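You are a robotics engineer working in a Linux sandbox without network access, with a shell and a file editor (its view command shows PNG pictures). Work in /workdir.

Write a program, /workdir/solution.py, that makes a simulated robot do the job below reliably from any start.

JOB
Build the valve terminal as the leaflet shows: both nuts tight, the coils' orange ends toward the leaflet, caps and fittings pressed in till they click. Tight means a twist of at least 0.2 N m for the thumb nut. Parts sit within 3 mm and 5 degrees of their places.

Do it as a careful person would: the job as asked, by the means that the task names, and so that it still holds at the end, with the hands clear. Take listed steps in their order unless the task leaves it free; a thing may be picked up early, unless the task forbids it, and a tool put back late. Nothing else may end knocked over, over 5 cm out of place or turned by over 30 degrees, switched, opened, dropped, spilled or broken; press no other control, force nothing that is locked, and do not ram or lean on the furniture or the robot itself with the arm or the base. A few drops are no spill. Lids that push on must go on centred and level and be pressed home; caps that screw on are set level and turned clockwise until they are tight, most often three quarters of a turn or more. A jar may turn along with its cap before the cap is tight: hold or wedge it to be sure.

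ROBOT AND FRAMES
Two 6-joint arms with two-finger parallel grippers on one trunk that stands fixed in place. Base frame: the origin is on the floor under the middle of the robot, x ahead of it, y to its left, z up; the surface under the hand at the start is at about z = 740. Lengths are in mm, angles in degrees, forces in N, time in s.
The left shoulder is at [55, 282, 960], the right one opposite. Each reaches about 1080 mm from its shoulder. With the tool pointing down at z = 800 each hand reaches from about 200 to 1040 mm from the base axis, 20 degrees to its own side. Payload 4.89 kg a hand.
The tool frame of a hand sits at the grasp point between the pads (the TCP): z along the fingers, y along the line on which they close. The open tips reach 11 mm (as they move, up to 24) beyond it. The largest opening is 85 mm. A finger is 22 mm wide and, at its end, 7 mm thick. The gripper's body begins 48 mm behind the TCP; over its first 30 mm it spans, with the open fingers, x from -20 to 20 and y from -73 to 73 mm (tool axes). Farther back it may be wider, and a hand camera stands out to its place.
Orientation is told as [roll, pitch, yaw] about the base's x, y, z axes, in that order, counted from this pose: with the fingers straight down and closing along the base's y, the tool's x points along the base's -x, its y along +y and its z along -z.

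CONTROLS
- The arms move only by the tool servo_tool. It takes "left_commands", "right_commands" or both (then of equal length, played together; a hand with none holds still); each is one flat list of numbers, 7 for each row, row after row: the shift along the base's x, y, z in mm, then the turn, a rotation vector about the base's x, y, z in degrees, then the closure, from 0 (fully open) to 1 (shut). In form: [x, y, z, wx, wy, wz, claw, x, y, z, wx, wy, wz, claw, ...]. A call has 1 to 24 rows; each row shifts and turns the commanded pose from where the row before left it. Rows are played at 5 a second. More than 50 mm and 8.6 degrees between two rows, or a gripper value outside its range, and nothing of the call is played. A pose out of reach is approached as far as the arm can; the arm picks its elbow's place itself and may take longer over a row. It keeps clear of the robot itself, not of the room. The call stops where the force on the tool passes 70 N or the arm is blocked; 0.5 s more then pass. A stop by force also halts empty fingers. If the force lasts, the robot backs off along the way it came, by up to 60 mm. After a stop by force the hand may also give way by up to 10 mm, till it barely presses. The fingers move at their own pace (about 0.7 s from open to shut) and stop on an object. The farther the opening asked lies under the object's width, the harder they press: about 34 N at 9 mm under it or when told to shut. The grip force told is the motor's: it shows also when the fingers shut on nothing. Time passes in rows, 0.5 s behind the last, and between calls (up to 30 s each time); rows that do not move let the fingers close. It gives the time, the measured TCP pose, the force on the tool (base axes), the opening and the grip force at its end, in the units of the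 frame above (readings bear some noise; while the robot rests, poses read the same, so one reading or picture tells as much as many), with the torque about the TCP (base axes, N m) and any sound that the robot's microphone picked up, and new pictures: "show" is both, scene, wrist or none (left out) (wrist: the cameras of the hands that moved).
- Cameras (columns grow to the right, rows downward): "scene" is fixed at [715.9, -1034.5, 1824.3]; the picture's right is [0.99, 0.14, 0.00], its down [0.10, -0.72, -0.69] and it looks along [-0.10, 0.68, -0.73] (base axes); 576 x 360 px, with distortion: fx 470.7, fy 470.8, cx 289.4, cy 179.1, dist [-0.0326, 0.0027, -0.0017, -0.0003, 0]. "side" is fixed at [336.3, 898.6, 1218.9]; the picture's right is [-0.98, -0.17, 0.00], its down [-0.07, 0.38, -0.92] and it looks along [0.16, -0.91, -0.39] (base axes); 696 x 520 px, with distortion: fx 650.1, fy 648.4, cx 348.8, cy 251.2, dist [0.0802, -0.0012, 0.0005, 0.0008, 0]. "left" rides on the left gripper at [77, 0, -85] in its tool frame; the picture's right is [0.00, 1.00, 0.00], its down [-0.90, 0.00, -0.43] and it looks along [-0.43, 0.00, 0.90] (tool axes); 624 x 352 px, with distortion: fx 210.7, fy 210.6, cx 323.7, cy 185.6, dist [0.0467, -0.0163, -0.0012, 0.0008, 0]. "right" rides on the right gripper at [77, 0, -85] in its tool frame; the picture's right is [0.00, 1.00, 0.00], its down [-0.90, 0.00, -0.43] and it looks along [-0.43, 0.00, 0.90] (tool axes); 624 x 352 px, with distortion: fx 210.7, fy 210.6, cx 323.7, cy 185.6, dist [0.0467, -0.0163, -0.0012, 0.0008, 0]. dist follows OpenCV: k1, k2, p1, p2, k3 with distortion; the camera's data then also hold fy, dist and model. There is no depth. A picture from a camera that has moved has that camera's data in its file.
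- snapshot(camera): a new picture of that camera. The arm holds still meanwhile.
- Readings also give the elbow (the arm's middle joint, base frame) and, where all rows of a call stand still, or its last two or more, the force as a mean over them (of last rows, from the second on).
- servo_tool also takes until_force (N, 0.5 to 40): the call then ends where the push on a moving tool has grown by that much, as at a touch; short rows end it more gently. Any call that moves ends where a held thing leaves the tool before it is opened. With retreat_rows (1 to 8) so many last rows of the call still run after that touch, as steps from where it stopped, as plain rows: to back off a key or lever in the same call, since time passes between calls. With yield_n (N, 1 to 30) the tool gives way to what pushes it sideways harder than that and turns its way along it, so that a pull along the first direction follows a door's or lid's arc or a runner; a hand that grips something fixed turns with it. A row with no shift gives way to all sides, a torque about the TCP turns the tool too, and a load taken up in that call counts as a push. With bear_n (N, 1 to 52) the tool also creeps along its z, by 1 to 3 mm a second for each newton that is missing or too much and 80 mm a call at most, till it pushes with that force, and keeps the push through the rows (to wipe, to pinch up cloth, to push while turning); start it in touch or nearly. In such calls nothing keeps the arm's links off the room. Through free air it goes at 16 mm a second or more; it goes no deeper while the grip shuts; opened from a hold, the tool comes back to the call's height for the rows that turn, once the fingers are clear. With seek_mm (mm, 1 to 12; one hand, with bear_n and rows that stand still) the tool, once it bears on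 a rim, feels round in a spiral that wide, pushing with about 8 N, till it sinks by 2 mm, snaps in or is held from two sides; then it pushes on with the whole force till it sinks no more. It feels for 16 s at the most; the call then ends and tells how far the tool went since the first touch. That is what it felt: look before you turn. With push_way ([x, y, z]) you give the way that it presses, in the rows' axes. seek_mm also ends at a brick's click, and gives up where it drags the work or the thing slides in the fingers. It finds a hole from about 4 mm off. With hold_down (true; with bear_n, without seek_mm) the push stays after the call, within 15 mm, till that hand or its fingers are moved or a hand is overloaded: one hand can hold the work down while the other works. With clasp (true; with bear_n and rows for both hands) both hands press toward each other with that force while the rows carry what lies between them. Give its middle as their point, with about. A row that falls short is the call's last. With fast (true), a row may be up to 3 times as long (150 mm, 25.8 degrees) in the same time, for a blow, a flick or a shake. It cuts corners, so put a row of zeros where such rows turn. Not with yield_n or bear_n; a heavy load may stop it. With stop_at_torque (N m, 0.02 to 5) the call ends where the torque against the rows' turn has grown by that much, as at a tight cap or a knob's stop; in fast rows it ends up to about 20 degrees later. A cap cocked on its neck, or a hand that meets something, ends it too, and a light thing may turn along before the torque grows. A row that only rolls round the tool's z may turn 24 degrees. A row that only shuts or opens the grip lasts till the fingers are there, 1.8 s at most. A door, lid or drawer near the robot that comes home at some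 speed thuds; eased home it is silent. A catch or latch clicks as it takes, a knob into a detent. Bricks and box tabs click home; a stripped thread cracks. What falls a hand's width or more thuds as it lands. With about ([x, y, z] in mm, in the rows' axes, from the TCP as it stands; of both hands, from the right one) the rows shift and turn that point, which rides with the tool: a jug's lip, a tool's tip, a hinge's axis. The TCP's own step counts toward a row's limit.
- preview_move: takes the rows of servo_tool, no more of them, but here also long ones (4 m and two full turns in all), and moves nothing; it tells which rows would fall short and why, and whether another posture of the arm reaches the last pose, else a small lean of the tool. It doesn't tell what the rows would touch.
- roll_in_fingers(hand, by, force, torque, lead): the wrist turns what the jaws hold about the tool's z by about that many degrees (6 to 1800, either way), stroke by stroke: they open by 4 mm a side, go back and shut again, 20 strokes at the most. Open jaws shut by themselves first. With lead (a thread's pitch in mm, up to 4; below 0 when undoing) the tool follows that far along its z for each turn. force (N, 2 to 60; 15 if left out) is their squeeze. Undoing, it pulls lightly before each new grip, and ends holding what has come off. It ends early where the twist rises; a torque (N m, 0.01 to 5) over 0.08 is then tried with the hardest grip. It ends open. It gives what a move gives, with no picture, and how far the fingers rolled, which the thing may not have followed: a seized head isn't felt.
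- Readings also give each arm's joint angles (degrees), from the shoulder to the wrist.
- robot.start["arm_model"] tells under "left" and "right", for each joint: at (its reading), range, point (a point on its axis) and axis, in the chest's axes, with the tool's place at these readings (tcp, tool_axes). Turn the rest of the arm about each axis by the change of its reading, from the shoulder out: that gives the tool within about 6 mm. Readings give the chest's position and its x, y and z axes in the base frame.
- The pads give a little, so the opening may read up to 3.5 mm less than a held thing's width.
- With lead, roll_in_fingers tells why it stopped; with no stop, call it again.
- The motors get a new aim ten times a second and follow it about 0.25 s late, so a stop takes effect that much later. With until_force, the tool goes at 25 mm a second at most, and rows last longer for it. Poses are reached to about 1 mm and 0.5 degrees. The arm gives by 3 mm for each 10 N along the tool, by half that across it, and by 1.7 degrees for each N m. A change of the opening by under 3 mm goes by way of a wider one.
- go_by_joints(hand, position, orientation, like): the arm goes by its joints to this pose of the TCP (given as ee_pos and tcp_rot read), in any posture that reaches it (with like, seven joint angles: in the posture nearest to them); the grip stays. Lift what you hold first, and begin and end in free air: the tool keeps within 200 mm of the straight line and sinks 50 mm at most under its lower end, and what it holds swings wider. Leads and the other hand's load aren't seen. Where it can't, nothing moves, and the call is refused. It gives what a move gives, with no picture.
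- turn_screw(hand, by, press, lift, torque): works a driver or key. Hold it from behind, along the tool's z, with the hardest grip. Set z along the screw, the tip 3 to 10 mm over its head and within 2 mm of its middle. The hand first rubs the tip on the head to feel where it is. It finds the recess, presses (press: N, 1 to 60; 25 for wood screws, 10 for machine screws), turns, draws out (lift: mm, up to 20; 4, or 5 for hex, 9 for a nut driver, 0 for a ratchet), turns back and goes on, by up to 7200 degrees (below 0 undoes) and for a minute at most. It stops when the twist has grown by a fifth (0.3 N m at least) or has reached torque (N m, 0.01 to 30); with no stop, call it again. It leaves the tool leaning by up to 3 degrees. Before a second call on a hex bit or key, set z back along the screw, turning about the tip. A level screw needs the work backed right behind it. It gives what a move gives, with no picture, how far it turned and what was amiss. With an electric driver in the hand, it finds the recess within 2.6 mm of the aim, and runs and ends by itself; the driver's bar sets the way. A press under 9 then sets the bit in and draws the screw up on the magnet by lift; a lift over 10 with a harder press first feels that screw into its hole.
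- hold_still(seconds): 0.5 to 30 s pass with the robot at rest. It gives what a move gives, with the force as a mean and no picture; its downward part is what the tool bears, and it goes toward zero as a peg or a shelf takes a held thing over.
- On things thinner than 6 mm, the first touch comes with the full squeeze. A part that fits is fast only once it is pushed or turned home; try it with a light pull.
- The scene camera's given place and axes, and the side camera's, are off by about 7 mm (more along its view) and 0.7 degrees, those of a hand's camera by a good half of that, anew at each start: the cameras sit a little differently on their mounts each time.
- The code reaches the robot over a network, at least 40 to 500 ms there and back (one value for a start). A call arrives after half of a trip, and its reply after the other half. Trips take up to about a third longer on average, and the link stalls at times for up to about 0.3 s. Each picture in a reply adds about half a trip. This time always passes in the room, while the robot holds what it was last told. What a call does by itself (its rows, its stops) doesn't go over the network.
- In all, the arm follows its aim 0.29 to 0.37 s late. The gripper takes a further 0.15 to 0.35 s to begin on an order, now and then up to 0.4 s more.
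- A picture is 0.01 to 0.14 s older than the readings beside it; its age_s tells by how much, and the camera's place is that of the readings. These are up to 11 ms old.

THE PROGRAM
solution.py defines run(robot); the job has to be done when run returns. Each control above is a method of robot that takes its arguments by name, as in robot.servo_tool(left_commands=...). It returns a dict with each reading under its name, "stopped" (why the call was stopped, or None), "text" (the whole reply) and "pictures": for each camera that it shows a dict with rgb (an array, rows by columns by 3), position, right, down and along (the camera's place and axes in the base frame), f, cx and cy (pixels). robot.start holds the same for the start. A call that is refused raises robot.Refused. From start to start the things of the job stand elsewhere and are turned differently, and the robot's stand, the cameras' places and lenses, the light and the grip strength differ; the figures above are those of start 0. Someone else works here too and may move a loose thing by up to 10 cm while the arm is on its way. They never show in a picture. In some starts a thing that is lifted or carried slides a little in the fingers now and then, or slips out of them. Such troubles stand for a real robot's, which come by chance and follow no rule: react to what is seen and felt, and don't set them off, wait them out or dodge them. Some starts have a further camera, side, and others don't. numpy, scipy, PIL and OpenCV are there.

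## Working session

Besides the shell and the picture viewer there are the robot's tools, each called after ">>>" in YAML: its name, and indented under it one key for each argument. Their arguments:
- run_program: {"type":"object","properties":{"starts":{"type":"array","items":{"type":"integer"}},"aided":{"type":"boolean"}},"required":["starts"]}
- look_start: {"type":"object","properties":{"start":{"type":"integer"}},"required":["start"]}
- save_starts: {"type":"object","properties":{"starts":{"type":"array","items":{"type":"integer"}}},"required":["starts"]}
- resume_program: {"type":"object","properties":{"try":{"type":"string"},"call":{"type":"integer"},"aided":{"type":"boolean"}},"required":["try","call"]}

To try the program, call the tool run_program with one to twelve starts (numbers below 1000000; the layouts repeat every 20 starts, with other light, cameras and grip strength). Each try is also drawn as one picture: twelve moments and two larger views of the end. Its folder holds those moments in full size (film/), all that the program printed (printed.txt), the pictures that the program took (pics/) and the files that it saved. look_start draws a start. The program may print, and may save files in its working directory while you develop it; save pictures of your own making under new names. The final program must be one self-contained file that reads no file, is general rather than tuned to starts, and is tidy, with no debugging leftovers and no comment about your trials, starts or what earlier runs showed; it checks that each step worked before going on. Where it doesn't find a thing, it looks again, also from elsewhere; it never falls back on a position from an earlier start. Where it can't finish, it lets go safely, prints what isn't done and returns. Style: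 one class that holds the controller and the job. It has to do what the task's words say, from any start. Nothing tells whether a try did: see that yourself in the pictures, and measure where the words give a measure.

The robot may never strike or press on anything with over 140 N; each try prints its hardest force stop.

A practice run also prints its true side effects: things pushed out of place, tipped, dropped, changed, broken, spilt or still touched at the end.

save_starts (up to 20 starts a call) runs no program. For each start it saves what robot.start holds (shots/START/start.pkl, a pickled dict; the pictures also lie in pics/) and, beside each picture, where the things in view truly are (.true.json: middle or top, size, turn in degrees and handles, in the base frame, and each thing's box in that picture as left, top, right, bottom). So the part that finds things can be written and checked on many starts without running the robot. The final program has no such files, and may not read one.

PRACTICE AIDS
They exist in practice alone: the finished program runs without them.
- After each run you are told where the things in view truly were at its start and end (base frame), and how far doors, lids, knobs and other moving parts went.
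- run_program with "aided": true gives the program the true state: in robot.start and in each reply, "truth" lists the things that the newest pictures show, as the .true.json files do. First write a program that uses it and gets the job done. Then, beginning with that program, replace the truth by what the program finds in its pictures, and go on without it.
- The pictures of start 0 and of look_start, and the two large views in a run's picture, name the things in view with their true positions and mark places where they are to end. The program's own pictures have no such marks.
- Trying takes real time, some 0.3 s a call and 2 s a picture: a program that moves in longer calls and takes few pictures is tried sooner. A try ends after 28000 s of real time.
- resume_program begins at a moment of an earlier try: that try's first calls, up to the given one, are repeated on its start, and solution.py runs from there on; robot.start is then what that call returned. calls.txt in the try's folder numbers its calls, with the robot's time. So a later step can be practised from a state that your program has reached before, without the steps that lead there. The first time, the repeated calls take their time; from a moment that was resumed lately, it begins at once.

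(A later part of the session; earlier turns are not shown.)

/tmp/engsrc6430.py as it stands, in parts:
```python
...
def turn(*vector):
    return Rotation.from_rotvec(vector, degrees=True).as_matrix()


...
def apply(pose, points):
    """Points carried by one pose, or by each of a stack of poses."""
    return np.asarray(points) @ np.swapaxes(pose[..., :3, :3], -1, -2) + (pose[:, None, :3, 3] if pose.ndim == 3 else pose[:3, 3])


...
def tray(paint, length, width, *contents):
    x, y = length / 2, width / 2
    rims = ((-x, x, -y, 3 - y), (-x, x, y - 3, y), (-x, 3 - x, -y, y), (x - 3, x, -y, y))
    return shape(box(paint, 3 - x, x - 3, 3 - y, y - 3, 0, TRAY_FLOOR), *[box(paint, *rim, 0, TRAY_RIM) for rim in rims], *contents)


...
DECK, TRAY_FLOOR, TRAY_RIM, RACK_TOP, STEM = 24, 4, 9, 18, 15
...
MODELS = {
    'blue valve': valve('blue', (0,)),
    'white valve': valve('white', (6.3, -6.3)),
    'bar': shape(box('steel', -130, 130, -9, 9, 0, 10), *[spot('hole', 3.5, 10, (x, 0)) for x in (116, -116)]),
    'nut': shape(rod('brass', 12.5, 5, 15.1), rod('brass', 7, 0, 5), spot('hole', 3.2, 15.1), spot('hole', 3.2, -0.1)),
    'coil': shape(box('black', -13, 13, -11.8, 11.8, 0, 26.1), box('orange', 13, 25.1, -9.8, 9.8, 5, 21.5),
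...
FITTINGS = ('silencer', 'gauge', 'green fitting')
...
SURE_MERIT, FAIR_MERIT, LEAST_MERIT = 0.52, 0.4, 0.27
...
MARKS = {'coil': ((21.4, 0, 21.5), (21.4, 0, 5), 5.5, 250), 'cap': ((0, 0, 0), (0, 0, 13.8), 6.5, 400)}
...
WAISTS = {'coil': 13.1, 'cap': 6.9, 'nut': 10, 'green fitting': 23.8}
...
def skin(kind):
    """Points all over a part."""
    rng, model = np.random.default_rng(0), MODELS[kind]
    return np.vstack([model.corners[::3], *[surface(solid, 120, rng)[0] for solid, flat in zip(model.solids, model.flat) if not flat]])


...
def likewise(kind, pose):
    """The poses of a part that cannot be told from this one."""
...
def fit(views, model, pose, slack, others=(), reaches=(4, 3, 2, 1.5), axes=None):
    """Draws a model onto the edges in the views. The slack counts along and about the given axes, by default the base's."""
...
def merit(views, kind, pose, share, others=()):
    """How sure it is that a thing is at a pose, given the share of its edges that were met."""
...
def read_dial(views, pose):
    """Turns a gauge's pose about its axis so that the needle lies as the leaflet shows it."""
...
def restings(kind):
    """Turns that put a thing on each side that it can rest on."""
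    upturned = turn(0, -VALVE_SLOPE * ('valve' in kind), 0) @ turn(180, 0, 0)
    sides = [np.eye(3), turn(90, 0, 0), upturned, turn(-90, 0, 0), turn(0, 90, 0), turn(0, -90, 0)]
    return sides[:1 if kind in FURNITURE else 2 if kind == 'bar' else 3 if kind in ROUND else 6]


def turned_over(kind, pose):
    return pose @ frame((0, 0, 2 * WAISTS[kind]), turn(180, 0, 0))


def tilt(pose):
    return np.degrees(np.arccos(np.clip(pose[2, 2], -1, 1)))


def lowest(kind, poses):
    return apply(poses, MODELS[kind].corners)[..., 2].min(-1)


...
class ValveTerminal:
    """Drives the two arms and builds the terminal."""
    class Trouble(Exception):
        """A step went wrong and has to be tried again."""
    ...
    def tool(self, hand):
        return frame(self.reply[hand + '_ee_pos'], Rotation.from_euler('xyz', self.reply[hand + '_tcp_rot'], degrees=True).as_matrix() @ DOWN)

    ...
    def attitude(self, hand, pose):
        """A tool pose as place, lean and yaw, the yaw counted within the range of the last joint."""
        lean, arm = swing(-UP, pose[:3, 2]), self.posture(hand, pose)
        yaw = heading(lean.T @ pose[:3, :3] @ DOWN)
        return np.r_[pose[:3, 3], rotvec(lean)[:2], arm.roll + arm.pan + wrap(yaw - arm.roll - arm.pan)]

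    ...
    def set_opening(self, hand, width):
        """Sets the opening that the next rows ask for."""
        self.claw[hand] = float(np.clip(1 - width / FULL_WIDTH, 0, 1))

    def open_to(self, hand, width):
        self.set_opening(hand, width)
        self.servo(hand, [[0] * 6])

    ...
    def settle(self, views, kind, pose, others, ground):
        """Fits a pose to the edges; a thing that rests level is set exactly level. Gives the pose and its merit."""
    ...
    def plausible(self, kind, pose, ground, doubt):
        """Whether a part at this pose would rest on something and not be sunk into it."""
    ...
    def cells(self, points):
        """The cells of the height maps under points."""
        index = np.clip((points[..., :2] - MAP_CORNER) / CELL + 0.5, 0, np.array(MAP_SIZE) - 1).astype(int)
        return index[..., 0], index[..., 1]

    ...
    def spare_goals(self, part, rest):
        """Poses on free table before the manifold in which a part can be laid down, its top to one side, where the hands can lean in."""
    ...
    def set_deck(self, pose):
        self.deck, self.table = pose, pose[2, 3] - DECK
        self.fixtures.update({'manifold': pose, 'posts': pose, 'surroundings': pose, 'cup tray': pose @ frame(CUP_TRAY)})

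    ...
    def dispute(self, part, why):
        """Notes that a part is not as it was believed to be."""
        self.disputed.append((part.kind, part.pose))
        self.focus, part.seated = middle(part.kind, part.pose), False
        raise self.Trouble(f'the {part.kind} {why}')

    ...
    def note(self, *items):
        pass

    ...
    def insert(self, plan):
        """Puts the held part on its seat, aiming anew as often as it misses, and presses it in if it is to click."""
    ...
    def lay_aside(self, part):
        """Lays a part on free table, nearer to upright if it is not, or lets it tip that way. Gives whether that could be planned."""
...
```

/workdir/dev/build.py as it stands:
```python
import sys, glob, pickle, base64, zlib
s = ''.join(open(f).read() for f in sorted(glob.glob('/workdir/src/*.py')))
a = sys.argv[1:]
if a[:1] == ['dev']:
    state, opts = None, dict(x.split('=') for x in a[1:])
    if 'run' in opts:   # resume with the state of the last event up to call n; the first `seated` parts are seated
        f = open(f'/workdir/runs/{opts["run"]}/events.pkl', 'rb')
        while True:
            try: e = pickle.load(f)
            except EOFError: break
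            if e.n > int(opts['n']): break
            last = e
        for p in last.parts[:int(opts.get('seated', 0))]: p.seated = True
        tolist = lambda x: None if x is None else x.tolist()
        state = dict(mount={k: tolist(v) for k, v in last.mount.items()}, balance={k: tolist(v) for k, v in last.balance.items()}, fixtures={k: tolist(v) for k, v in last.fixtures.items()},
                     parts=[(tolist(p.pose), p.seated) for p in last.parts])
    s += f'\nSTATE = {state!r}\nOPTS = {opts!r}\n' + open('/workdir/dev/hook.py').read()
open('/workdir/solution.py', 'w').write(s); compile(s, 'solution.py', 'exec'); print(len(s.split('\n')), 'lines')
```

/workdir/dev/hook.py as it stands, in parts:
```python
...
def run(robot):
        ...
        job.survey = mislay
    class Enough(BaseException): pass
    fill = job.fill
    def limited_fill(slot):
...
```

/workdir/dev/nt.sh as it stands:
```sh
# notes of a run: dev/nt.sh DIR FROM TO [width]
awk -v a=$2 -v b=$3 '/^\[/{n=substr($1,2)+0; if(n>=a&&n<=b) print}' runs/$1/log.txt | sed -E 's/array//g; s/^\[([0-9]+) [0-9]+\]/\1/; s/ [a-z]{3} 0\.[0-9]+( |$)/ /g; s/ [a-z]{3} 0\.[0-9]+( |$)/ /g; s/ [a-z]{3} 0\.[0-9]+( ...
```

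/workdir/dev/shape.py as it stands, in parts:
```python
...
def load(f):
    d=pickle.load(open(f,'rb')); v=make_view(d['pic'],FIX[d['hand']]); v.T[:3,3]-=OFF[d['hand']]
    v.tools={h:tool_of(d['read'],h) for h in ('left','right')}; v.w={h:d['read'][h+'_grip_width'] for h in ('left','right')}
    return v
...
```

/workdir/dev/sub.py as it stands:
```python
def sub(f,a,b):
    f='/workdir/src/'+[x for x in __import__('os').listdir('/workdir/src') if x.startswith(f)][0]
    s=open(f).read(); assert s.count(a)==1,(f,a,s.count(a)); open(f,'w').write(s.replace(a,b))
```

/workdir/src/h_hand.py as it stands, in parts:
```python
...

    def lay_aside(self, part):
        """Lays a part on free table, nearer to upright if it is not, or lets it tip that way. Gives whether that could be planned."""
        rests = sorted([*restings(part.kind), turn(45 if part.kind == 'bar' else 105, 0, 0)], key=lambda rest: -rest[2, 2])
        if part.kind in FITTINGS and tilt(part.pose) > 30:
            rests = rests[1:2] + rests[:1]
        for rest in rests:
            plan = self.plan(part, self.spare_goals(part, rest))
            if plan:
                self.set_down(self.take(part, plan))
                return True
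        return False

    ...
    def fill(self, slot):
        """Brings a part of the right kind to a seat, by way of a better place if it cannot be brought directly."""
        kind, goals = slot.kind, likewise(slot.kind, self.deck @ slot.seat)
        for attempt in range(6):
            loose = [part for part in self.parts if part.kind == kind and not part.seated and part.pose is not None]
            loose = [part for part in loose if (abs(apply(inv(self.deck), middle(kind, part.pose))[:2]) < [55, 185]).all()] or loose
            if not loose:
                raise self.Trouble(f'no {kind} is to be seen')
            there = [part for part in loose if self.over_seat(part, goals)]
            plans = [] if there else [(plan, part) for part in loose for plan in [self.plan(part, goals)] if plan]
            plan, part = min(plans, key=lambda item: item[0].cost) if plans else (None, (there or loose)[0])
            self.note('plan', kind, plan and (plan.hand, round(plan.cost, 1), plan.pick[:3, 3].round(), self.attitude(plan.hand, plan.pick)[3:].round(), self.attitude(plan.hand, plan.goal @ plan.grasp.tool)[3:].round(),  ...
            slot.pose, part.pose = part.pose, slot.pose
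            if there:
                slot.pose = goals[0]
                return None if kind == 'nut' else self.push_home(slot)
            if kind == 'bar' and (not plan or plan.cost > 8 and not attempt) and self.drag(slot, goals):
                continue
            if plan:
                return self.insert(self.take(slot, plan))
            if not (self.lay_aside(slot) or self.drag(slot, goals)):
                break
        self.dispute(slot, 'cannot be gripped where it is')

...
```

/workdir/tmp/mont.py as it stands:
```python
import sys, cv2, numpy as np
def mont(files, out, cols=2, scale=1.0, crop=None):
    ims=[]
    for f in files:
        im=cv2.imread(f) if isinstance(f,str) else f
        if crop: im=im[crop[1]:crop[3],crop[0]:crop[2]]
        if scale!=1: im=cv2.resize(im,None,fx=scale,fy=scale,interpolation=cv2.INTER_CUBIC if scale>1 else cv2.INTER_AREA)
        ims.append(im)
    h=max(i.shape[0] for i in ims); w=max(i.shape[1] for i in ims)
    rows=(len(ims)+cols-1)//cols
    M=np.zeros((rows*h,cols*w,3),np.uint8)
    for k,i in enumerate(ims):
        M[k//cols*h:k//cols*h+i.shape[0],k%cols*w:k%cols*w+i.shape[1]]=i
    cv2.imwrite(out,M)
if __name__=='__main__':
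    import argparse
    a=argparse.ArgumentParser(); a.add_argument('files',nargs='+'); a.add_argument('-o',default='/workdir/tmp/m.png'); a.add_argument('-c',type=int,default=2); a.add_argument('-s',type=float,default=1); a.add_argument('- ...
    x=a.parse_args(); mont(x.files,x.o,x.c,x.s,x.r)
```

View /workdir/tmp/a.png

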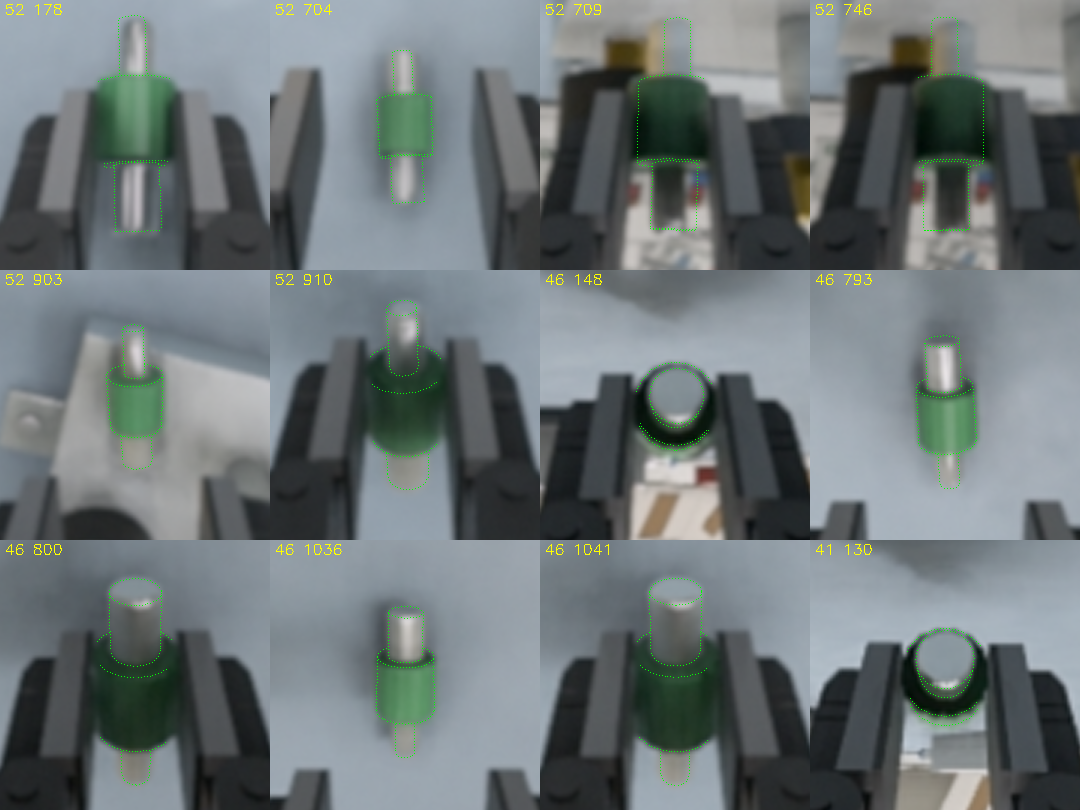

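```bash
cd /workdir; python3 - <<'E'
import sys; sys.path.insert(0,'dev')
from sub import sub
sub('e_', """            for pose in rough:
                if self.plausible(kind, pose, ground, 12):
                    pose, value = self.settle(near, kind, pose, others, ground)
                    if self.plausible(kind, pose, ground, 5):
                        found.append((read_dial(near, pose) if kind == 'gauge' else pose, value * (1 if tilt(pose) < 1 else 0.9)))
        return sorted(found, key=lambda item: -item[1])
""", """            fitted = [self.settle(near, kind, pose, others, ground) for pose in rough if self.plausible(kind, pose, ground, 12)]
            if fitted and kind in WAISTS:
                fitted.append(self.settle(near, kind, turned_over(kind, max(fitted, key=lambda item: item[1])[0]), others, ground))
            for pose, value in fitted:
                if self.plausible(kind, pose, ground, 5):
                    found.append((read_dial(near, pose) if kind == 'gauge' else pose, value * self.odds(kind, pose, ground)))
        return sorted(found, key=lambda item: -item[1])

    def odds(self, kind, pose, ground):
        \"\"\"How much a pose is to be believed beforehand: most if it is upright and not sunk into the table or a tray.\"\"\"
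        if ground is None:
            return 1
        sunk = min(np.median(ground[self.cells(apply(pose, skin(kind)))]), self.table + TRAY_FLOOR) - lowest(kind, pose)
        return (1 if tilt(pose) < 1 else 0.9) * (0.6 if sunk > 3 and kind not in FITTINGS else 1)
""")
sub('g_', """                self.dispute(part, 'is not where it was')
            part.pose = pose
""", """                self.dispute(part, 'is not where it was')
            part.pose = pose
            self.check_way_up([view], part, value, others)

    def check_way_up(self, views, part, value, others):
        \"\"\"Makes sure that a part, seen with this merit, would not fit the views far better if it were turned over.\"\"\"
        if part.kind in MARKS:
            pose, share = fit(views, MODELS[part.kind], turned_over(part.kind, part.pose), [1, 1, 1, 0.05, 0.05, 1], others, (2, 1.5))
            if merit(views, part.kind, pose, share, others) > max(1.5 * value, FAIR_MERIT):
                self.dispute(part, 'is the other way up')
""")
sub('h_', """        self.note('inspect', part.kind, np.round(found, 2))
        return found
""", """        self.note('inspect', part.kind, np.round(found, 2))
        self.check_way_up(views, part, found[0], others)
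        return found
""")
E
cat dev/det.sh; cat dev/t6.py; cat dev/t9.py
```

```text
export OMP_NUM_THREADS=1 OPENBLAS_NUM_THREADS=1; (python3 dev/t6.py 0 1 2 6 9 10 > tmp/o1 2>&1 & python3 dev/t6.py 12 13 14 17 19 > tmp/o2 2>&1; wait); cat tmp/o1 tmp/o2
exec(open('dev/eng.py').read())
for s in map(int,sys.argv[1:]):
    j,V,truth=ready(s); M=j.deck; t0=time.time(); j.find_furniture(V); t1=time.time(); j.find_parts(V,5)
    print(s,'cal %.2f'%j.q,M[:3,3],'t %.0f %.0f'%(t1-t0,time.time()-t1))
    pickle.dump((j.fixtures,j.parts),open(f'tmp/det_{s}.pkl','wb'))
    for k in KINDS:
        line=[]
        for p in j.parts:
            if p.kind!=k: continue
            if p.pose is None: line.append('MISSING'); continue
            T=p.pose; e=[norm((middle(k,T)-middle(k,true_pose(t)[1]))[:2])+abs(T[2,3]-t['foot_top_z'][0])+(0 if k in ROUND else abs(wrap((heading(T)-heading(true_pose(t)[1]))*(2 if k=='bar' else 1)))/2) for t in truth if NAME[t['name']]==k]
            line.append('%.2f'%p.merit+('' if (e and min(e)<2.5 or k in FITTINGS) and tilt(T)<.1 and abs(T[2,3]-742)<3 else '(%d,%d,%.0f t%.0f)'%(*T[:3,3],tilt(T))))
        print('  '+k[:4],*line,end=';')
    print()
exec(open('dev/eng.py').read())
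t0=time.time()
for k in KINDS:
    t=time.time(); g=grasps(k); print(k,len(g),'%.1fs'%(time.time()-t),'%.2f'%g[0].cost, g[0].tool[:3,3], g[0].tool[:3,2])
for s in map(int,sys.argv[1:]):
    st=pickle.load(open(f'shots/{s}/start.pkl','rb'))
    j=ValveTerminal(NS(start=st)); j.fixtures,j.parts=pickle.load(open(f'tmp/det_{s}.pkl','rb')); j.set_deck(j.fixtures['manifold'])
    print('start',s,j.deck[:3,3])
    for kind,seat in STEPS:
        t=time.time(); goals=likewise(kind,j.deck@seat)
        loose=[p for p in j.parts if p.kind==kind and not p.seated and p.pose is not None]
        plans=[(pl,p) for p in loose for pl in [j.plan(p,goals)] if pl]
        if not loose: print('  ',kind,'missing'); continue
        if plans:
            pl,p=min(plans,key=lambda a:a[0].cost)
            print('  ',kind,len(plans),'/',len(loose),pl.hand,'%.1f'%pl.cost,'g%.1f'%pl.grasp.cost,pl.pick[:3,3].round(),j.attitude(pl.hand,pl.pick)[3:].round(),j.attitude(pl.hand,pl.goal@pl.grasp.tool)[3:].round(),'open %.0f'%(pl.opening-pl.grasp.width),'%.1fs'%(time.time()-t))
        else:
            p=loose[0]; print('  ',kind,'NO PLAN',p.pose[:3,3],tilt(p.pose),'%.1fs'%(time.time()-t))
        p.pose,p.seated=goals[0],True
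```

```bash
cd /workdir; python3 - <<'E'
s=open('dev/hook.py').read()
s=s.replace("    class Enough(BaseException): pass\n","""    if OPTS.get('drop') and not any(norm(np.subtract(robot.start['left_ee_pos'], p)) < .01 for p in [[495.1, 332.0, 1018.6]]):
        rng = np.random.default_rng(int(sum(robot.start['left_ee_pos']) * 10 + abs(robot.start['right_ee_pos'][1]) * 10))
        todo = {int(rng.choice(g)) for g in [(0, 1, 2, 3), (4, 5, 6, 5, 6), (7, 8, 9, 10), (7, 8, 9, 10, 11, 12, 13, 14, 15, 16, 17, 18)][:int(OPTS['drop'])]}
        servo = job.servo
        def dropping(hand, rows, show=False, **k):
            i = job.load and [p is job.load.part for p in job.parts].index(True)
            if job.load and i in todo and show and not k and len(rows) > 4:
                todo.discard(i); cut = int(rng.integers(0, len(rows) - 2))
                if cut: servo(hand, rows[:cut])
                load, job.load = job.load, None
                job.note('DROP', load.part.kind, i, cut, len(rows), (job.tool(hand) @ load.grip)[:3, 3].round())
                job.set_opening(hand, load.width + 8); servo(hand, rows[cut:cut + 3]); job.open_to(hand, 0)
                raise job.Trouble(f'the {load.part.kind} was dropped for practice')
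            return servo(hand, rows, show, **k)
        job.servo = dropping
    class Enough(BaseException): pass
""")
open('dev/hook.py','w').write(s)
E
bash dev/det.sh | cut -c1-330
```

```text
0 cal 0.80 [548.05 -59.99 763.63] t 5 36
  blue 0.72 0.52(517,395,740 t0);  whit 0.65 0.59;  bar 0.77;  nut 0.81 0.75;  coil 0.82 0.73 0.71 0.69;  cap 0.78 0.77 0.71 0.70;  sile 0.81 0.66;  gaug 0.66;  gree 0.70;
1 cal 0.81 [547.93 -59.92 763.85] t 5 39
  blue 0.77 0.73;  whit 0.62 0.49;  bar 0.79;  nut 0.75 0.74;  coil 0.72 0.72 0.65 0.60;  cap 0.81 0.81 0.75 0.73;  sile 0.75 0.68(703,-286,743 t71);  gaug 0.65;  gree 0.60;
2 cal 0.81 [ 647.95 -160.12  763.67] t 4 34
  blue 0.65 0.41(682,324,740 t0);  whit 0.70 0.61;  bar 0.78;  nut 0.77 0.62;  coil 0.83 0.71 0.70 0.68(628,-369,741 t11);  cap 0.78 0.73 0.71 0.65;  sile 0.75 0.73;  gaug 0.55;  gree 0.65;
6 cal 0.75 [597.87 -60.15 764.  ] t 4 33
  blue 0.68 0.62;  whit 0.61 0.41;  bar 0.78;  nut 0.67 0.67;  coil 0.71 0.70 0.62 0.57;  cap 0.68 0.62 0.62 0.50;  sile 0.65 0.64;  gaug 0.70;  gree 0.55;
9 cal 0.84 [ 647.77 -159.81  763.63] t 5 31
  blue 0.55(834,143,744 t0) 0.33(990,100,753 t90);  whit 0.74 0.65;  bar 0.82;  nut 0.71 0.64;  coil 0.76 0.70 0.68 0.57;  cap 0.73 0.72 0.66 0.62(793,-99,744 t12);  sile 0.70 0.62;  gaug 0.63;  gree 0.62;
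10 cal 0.85 [ 598.05 -110.04  764.05] t 4 32
  blue 0.75 0.70;  whit 0.56 0.54;  bar 0.79;  nut 0.75 0.58;  coil 0.72 0.69 0.69 0.61;  cap 0.79 0.74 0.73 0.70;  sile 0.72 0.55;  gaug 0.63;  gree 0.60;
12 cal 0.82 [597.81 -60.05 763.47] t 6 39
  blue 0.67 0.44(549,383,739 t0);  whit 0.65 0.63;  bar 0.77;  nut 0.87 0.82;  coil 0.69 0.67 0.66 0.63;  cap 0.81 0.73 0.70 0.68;  sile 0.68(501,-237,747 t90) 0.67;  gaug 0.68;  gree 0.58;
13 cal 0.74 [648.   -59.82 763.55] t 5 40
  blue 0.61 0.47;  whit 0.61 0.58;  bar 0.74;  nut 0.65 0.63;  coil 0.74 0.71 0.71 0.56;  cap 0.64 0.59 0.58 0.58;  sile 0.77 0.57;  gaug 0.53;  gree 0.59;
14 cal 0.83 [598.02  -9.95 763.9 ] t 5 27
  blue 0.75 0.63;  whit 0.63 0.60;  bar 0.78;  nut 0.68 0.65;  coil 0.74 0.68 0.64 0.61;  cap 0.75 0.72 0.71 0.66;  sile 0.81 0.75;  gaug 0.63;  gree 0.61;
17 cal 0.76 [ 597.8  -110.14  763.81] t 4 38
  blue 0.68 0.43(722,319,740 t0);  whit 0.74 0.64;  bar 0.80;  nut 0.69(731,-83,744 t5) 0.59;  coil 0.69 0.65 0.61 0.59;  cap 0.67 0.66 0.64 0.63;  sile 0.63 0.60;  gaug 0.58;  gree 0.37;
19 cal 0.84 [ 597.7  -110.22  763.85] t 3 35
  blue 0.69 0.47(656,331,740 t0);  whit 0.75 0.65;  bar 0.81;  nut 0.74 0.64(796,-300,743 t23);  coil 0.76 0.74 0.73 0.69;  cap 0.88 0.85 0.77 0.75;  sile 0.76 0.55(616,-300,743 t71);  gaug 0.65;  gree 0.66;
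```

```bash
cd /workdir; export OMP_NUM_THREADS=1; (python3 dev/t9.py 0 1 2 6 9 10 > tmp/o1 2>&1 & python3 dev/t9.py 12 13 14 17 19 > tmp/o2 2>&1; wait); cat tmp/o1 tmp/o2 | awk '/^start/ || /NO PLAN|missing|Error/ {print; next} /left|right/ {for(i=1;i<=NF;i++) if($i=="left"||$i=="right") if($(i+1)>8) print}' | cut -c1-130; cat dev/t18.py
```

```text
start 0 [548.05 -59.99 763.63]
   bar NO PLAN [618.92 -80.74 739.63] 0.0011100978225937602 1.1s
start 1 [547.93 -59.92 763.85]
   silencer 1 / 1 right 11.9 g2.8 [ 713. -239.  779.] [-26.   5.  79.] [-22. -39. -30.] open 10 3.5s
start 2 [ 647.95 -160.12  763.67]
   bar NO PLAN [ 711.97 -194.07  739.67] 0.004103576414344528 0.9s
start 6 [597.87 -60.15 764.  ]
start 9 [ 647.77 -159.81  763.63]
   blue valve 1 / 1 right 26.1 g7.9 [928.  72. 766.] [  1. -45. 182.] [-45.  -0. -90.] open 13 0.3s
   cap 1 / 1 right 8.1 g3.5 [ 800. -100.  775.] [ 2.  4. 12.] [  7.  13. -30.] open 10 2.6s
start 10 [ 598.05 -110.04  764.05]
   bar NO PLAN [ 666.38 -100.94  740.05] 0.0035872636575377797 1.1s
start 12 [597.81 -60.05 763.47]
   silencer NO PLAN [ 501.02 -237.48  747.33] 90.00108763152637 1.0s
start 13 [648.   -59.82 763.55]
start 14 [598.02  -9.95 763.9 ]
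   bar NO PLAN [672.74  -9.6  739.9 ] 0.0038408799778306105 1.1s
start 17 [ 597.8  -110.14  763.81]
   bar NO PLAN [674.96 -89.27 739.8 ] 0.003147658609780655 1.3s
start 19 [ 597.7  -110.22  763.85]
   bar NO PLAN [ 675.53 -119.46  739.85] 0.003604701797035052 1.1s
   silencer 1 / 1 right 11.5 g2.8 [ 605. -348.  780.] [25. -6. 77.] [-39. -22. 120.] open 10 2.8s
exec(open('dev/eng.py').read())
s=int(sys.argv[1]); rng=np.random.default_rng(s)
st=pickle.load(open(f'shots/{s}/start.pkl','rb'))
for idx in (0,3,4,5,7,8,10,11,12,14,15,16,17,18):
    j=ValveTerminal(NS(start=st)); j.fixtures,j.parts=pickle.load(open(f'tmp/det_{s}.pkl','rb')); j.set_deck(j.fixtures['manifold']); j.busy='right'
    for p in j.parts[:idx]: p.pose,p.seated=j.deck@p.seat,True
    part=j.parts[idx]; kind=part.kind; goals=likewise(kind,j.deck@part.seat); out=[]; t=time.time()
    for ri,rest in enumerate(restings(kind)):
        if ri==0: continue
        G=j.spare_goals(part,rest); part.pose=G[rng.integers(len(G))]; chain=''
        for step in range(5):
            pl=j.plan(part,goals)
            if pl: chain+='ok%.0f'%pl.cost; break
            got=[]
            j.take=lambda p,plan: plan
            j.set_down=lambda plan: got.append(plan)
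            if not j.lay_aside(part): chain+='FAIL'; break
            part.pose=got[0].goal; chain+="t%.0f(%.0f)>"%(tilt(part.pose),got[0].cost)
            if round(tilt(part.pose)) in (45,105): G=j.spare_goals(part,restings(kind)[int(tilt(part.pose)>90)]); part.pose=G[rng.integers(len(G))]
        out.append(f'r{ri}:'+chain)
    print(idx,kind,' '.join(out),'%.0fs'%(time.time()-t),flush=True)
```

```bash
cd /workdir; bash dev/nt.sh 021_start52 600 702 150 | grep "plan\|drag"; bash dev/nt.sh 013_start12 300 700 150 | grep "plan sil\|drag\|Trouble";  export OMP_NUM_THREADS=1; (python3 dev/t18.py 0 > tmp/o1 2>&1 & python3 dev/t18.py 12 > tmp/o2 2>&1; wait); cat tmp/o1 tmp/o2
```

```text
605 plan cap ('left', 21.2, ([ 356, -216, 767.]), ([-22, -39, -29.]), ([-39, 23, 60.]), 34)
630 plan silencer ('right', 3.4, ([ 890, -300, 790.]), ([14, -6, 66.]), ([ 11, -11, 45.]), 31)
648 plan silencer None
669 plan silencer ('right', 12.3, ([ 379, -220, 766.]), ([ 1, 45, -2.]), ([-23, -39, -30.]), 31)
683 plan gauge ('right', 1.7, ([ 765, -409, 792.]), ([ 0, 0, -34.]), ([ 0, -0, -30.]), 55)
702 plan green fitting ('right', 19.9, ([362, -23, 766.]), ([-39, -22, 119.]), ([ 12, -43, 15.]), 32)
304 plan silencer ('right', 3.3, ([ 889, -302, 795.]), ([14, -6, 68.]), ([ 11, -11, 45.]), 31)
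319 plan silencer None
338 plan silencer ('right', 12.2, ([ 384, -231, 766.]), ([ 23, 39, -30.]), ([-32, -32, -45.]), 31)
0 blue valve r1:t90(9)>ok18 r2:t90(6)>ok12 r3:t90(9)>ok18 r4:ok11 r5:ok14 7s
3 blue valve r1:ok18 r2:t90(5)>t0(10)>ok4 r3:ok18 r4:ok11 r5:t0(10)>ok4 7s
4 bar r1:t45(10)>ok3 4s
5 nut r1:ok12 r2:t105(11)>ok12 4s
7 coil r1:ok15 r2:t90(12)>ok13 r3:ok14 r4:ok11 r5:ok12 4s
8 coil r1:ok32 r2:t90(12)>ok32 r3:ok22 r4:ok11 r5:ok18 3s
10 coil r1:ok13 r2:t90(12)>ok15 r3:ok14 r4:ok11 r5:ok13 2s
11 cap r1:ok21 r2:t105(9)>ok21 3s
12 cap r1:ok21 r2:t105(9)>ok21 3s
14 cap r1:ok21 r2:t105(9)>ok24 3s
15 silencer r1:ok13 r2:t90(12)>ok18 3s
16 silencer r1:ok12 r2:t90(12)>ok18 3s
17 gauge r1:ok10 r2:t90(10)>ok12 3s
18 green fitting r1:ok20 r2:t90(11)>t90(2)>t90(2)>t90(2)>t90(2)> 4s
0 blue valve r1:ok19 r2:t90(5)>ok12 r3:ok18 r4:ok11 r5:ok11 4s
3 blue valve r1:ok23 r2:t90(5)>t0(10)>ok5 r3:ok18 r4:ok12 r5:t0(10)>ok4 6s
4 bar r1:t45(10)>ok3 4s
5 nut r1:ok12 r2:t105(11)>ok12 4s
7 coil r1:ok14 r2:t90(12)>ok13 r3:ok21 r4:ok11 r5:ok12 4s
8 coil r1:ok14 r2:t90(12)>ok14 r3:ok14 r4:ok11 r5:ok17 3s
10 coil r1:ok13 r2:t90(12)>ok26 r3:ok14 r4:ok11 r5:t0(10)>ok4 6s
11 cap r1:ok21 r2:t105(9)>ok21 3s
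12 cap r1:ok21 r2:t105(9)>ok21 3s
14 cap r1:ok21 r2:t105(9)>ok21 3s
15 silencer r1:ok13 r2:t90(12)>ok13 3s
16 silencer r1:ok12 r2:t90(12)>ok13 2s
17 gauge r1:ok10 r2:t90(10)>ok11 2s
18 green fitting r1:ok20 r2:t90(11)>ok21 2s
```

```bash
cd /workdir; python3 - <<'E'
import sys; sys.path.insert(0,'dev')
from sub import sub
sub('h_', '''    def lay_aside(self, part):
        """Lays a part on free table, nearer to upright if it is not, or lets it tip that way. Gives whether that could be planned."""
        rests = sorted([*restings(part.kind), turn(45 if part.kind == 'bar' else 105, 0, 0)], key=lambda rest: -rest[2, 2])
        if part.kind in FITTINGS and tilt(part.pose) > 30:
            rests = rests[1:2] + rests[:1]
        for rest in rests:
            plan = self.plan(part, self.spare_goals(part, rest))
            if plan:
''', '''    def lay_aside(self, part, seats):
        """Lays a part on free table, nearer to upright if it is not, or lets it tip that way. Gives whether that could be planned."""
        rests = sorted([*restings(part.kind), turn(45 if part.kind == 'bar' else 105, 0, 0)], key=lambda rest: -rest[2, 2])
        if part.kind in FITTINGS:
            rests = rests[1:2] + rests[:1]
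        for rest in rests:
            goals = self.spare_goals(part, rest)
            if part.kind in FITTINGS:
                goals = np.array([goal for goal in goals if self.plan(part, seats, goal)] or goals)
            plan = self.plan(part, goals)
            if plan:
''')
sub('h_', "self.lay_aside(slot) or", "self.lay_aside(slot, goals) or")
s=open('dev/t18.py').read().replace('j.lay_aside(part)','j.lay_aside(part,goals)'); open('dev/t18.py','w').write(s)
E
sed -e 's/for idx in (.*):/for idx in (16,17,18):/' dev/t18.py > tmp/t18b.py; export OMP_NUM_THREADS=1; python3 tmp/t18b.py 0; python3 - <<'E'
exec(open('dev/eng.py').read())
s=12; st=pickle.load(open(f'shots/{s}/start.pkl','rb'))
j=ValveTerminal(NS(start=st)); j.fixtures,j.parts=pickle.load(open(f'tmp/det_{s}.pkl','rb')); j.set_deck(j.fixtures['manifold']); j.busy='right'
sil=[p for p in j.parts if p.kind=='silencer']; lying=[p.pose for p in sil if tilt(p.pose)>30][0]
for p in j.parts[:16]: p.pose,p.seated=j.deck@p.seat,True
part=j.parts[16]; part.pose=lying; goals=likewise('silencer',j.deck@part.seat); got=[]
j.take=lambda p,plan: plan; j.set_down=got.append; t=time.time()
print(j.lay_aside(part,goals),time.time()-t, got[0].cost, got[0].hand, got[0].goal.round(1)); part.pose=got[0].goal; pl=j.plan(part,goals); print(pl.cost,pl.hand,j.attitude(pl.hand,pl.pick))
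E
```

```text
16 silencer r1:ok12 r2:t90(12)>ok18 17s
17 gauge r1:ok11 r2:t90(10)>ok12 14s
18 green fitting r1:t90(2)>ok20 r2:t90(11)>ok20 18s
True 14.363760471343994 3.025168559655367 right [[  0.   -0.9   0.5 430.2]
 [  0.    0.5   0.9 -30.5]
 [ -1.    0.    0.  747.3]
 [  0.    0.    0.    1. ]]
12.23393791472661 left [452.93   8.83 766.04 -38.97  22.5   60.  ]
```

```bash
cd /workdir; sed -i 's/(7, 8, 9, 10, 11, 12, 13, 14, 15, 16, 17, 18)\]/(0, 1, 2, 3, 5, 6, 7, 8, 9, 10)]/' dev/hook.py; python3 - <<'E'
import pickle
print(pickle.load(open('/workdir/shots/11/start.pkl','rb'))['left_ee_pos'])
E
python3 dev/build.py dev drop=4 until=11 limit=5400; rm -rf src_v5; cp -r src src_v5; python3 -m pyflakes solution.py 2>/dev/null | head
```

```text
[495.1, 332.0, 1018.6]
1716 lines
```

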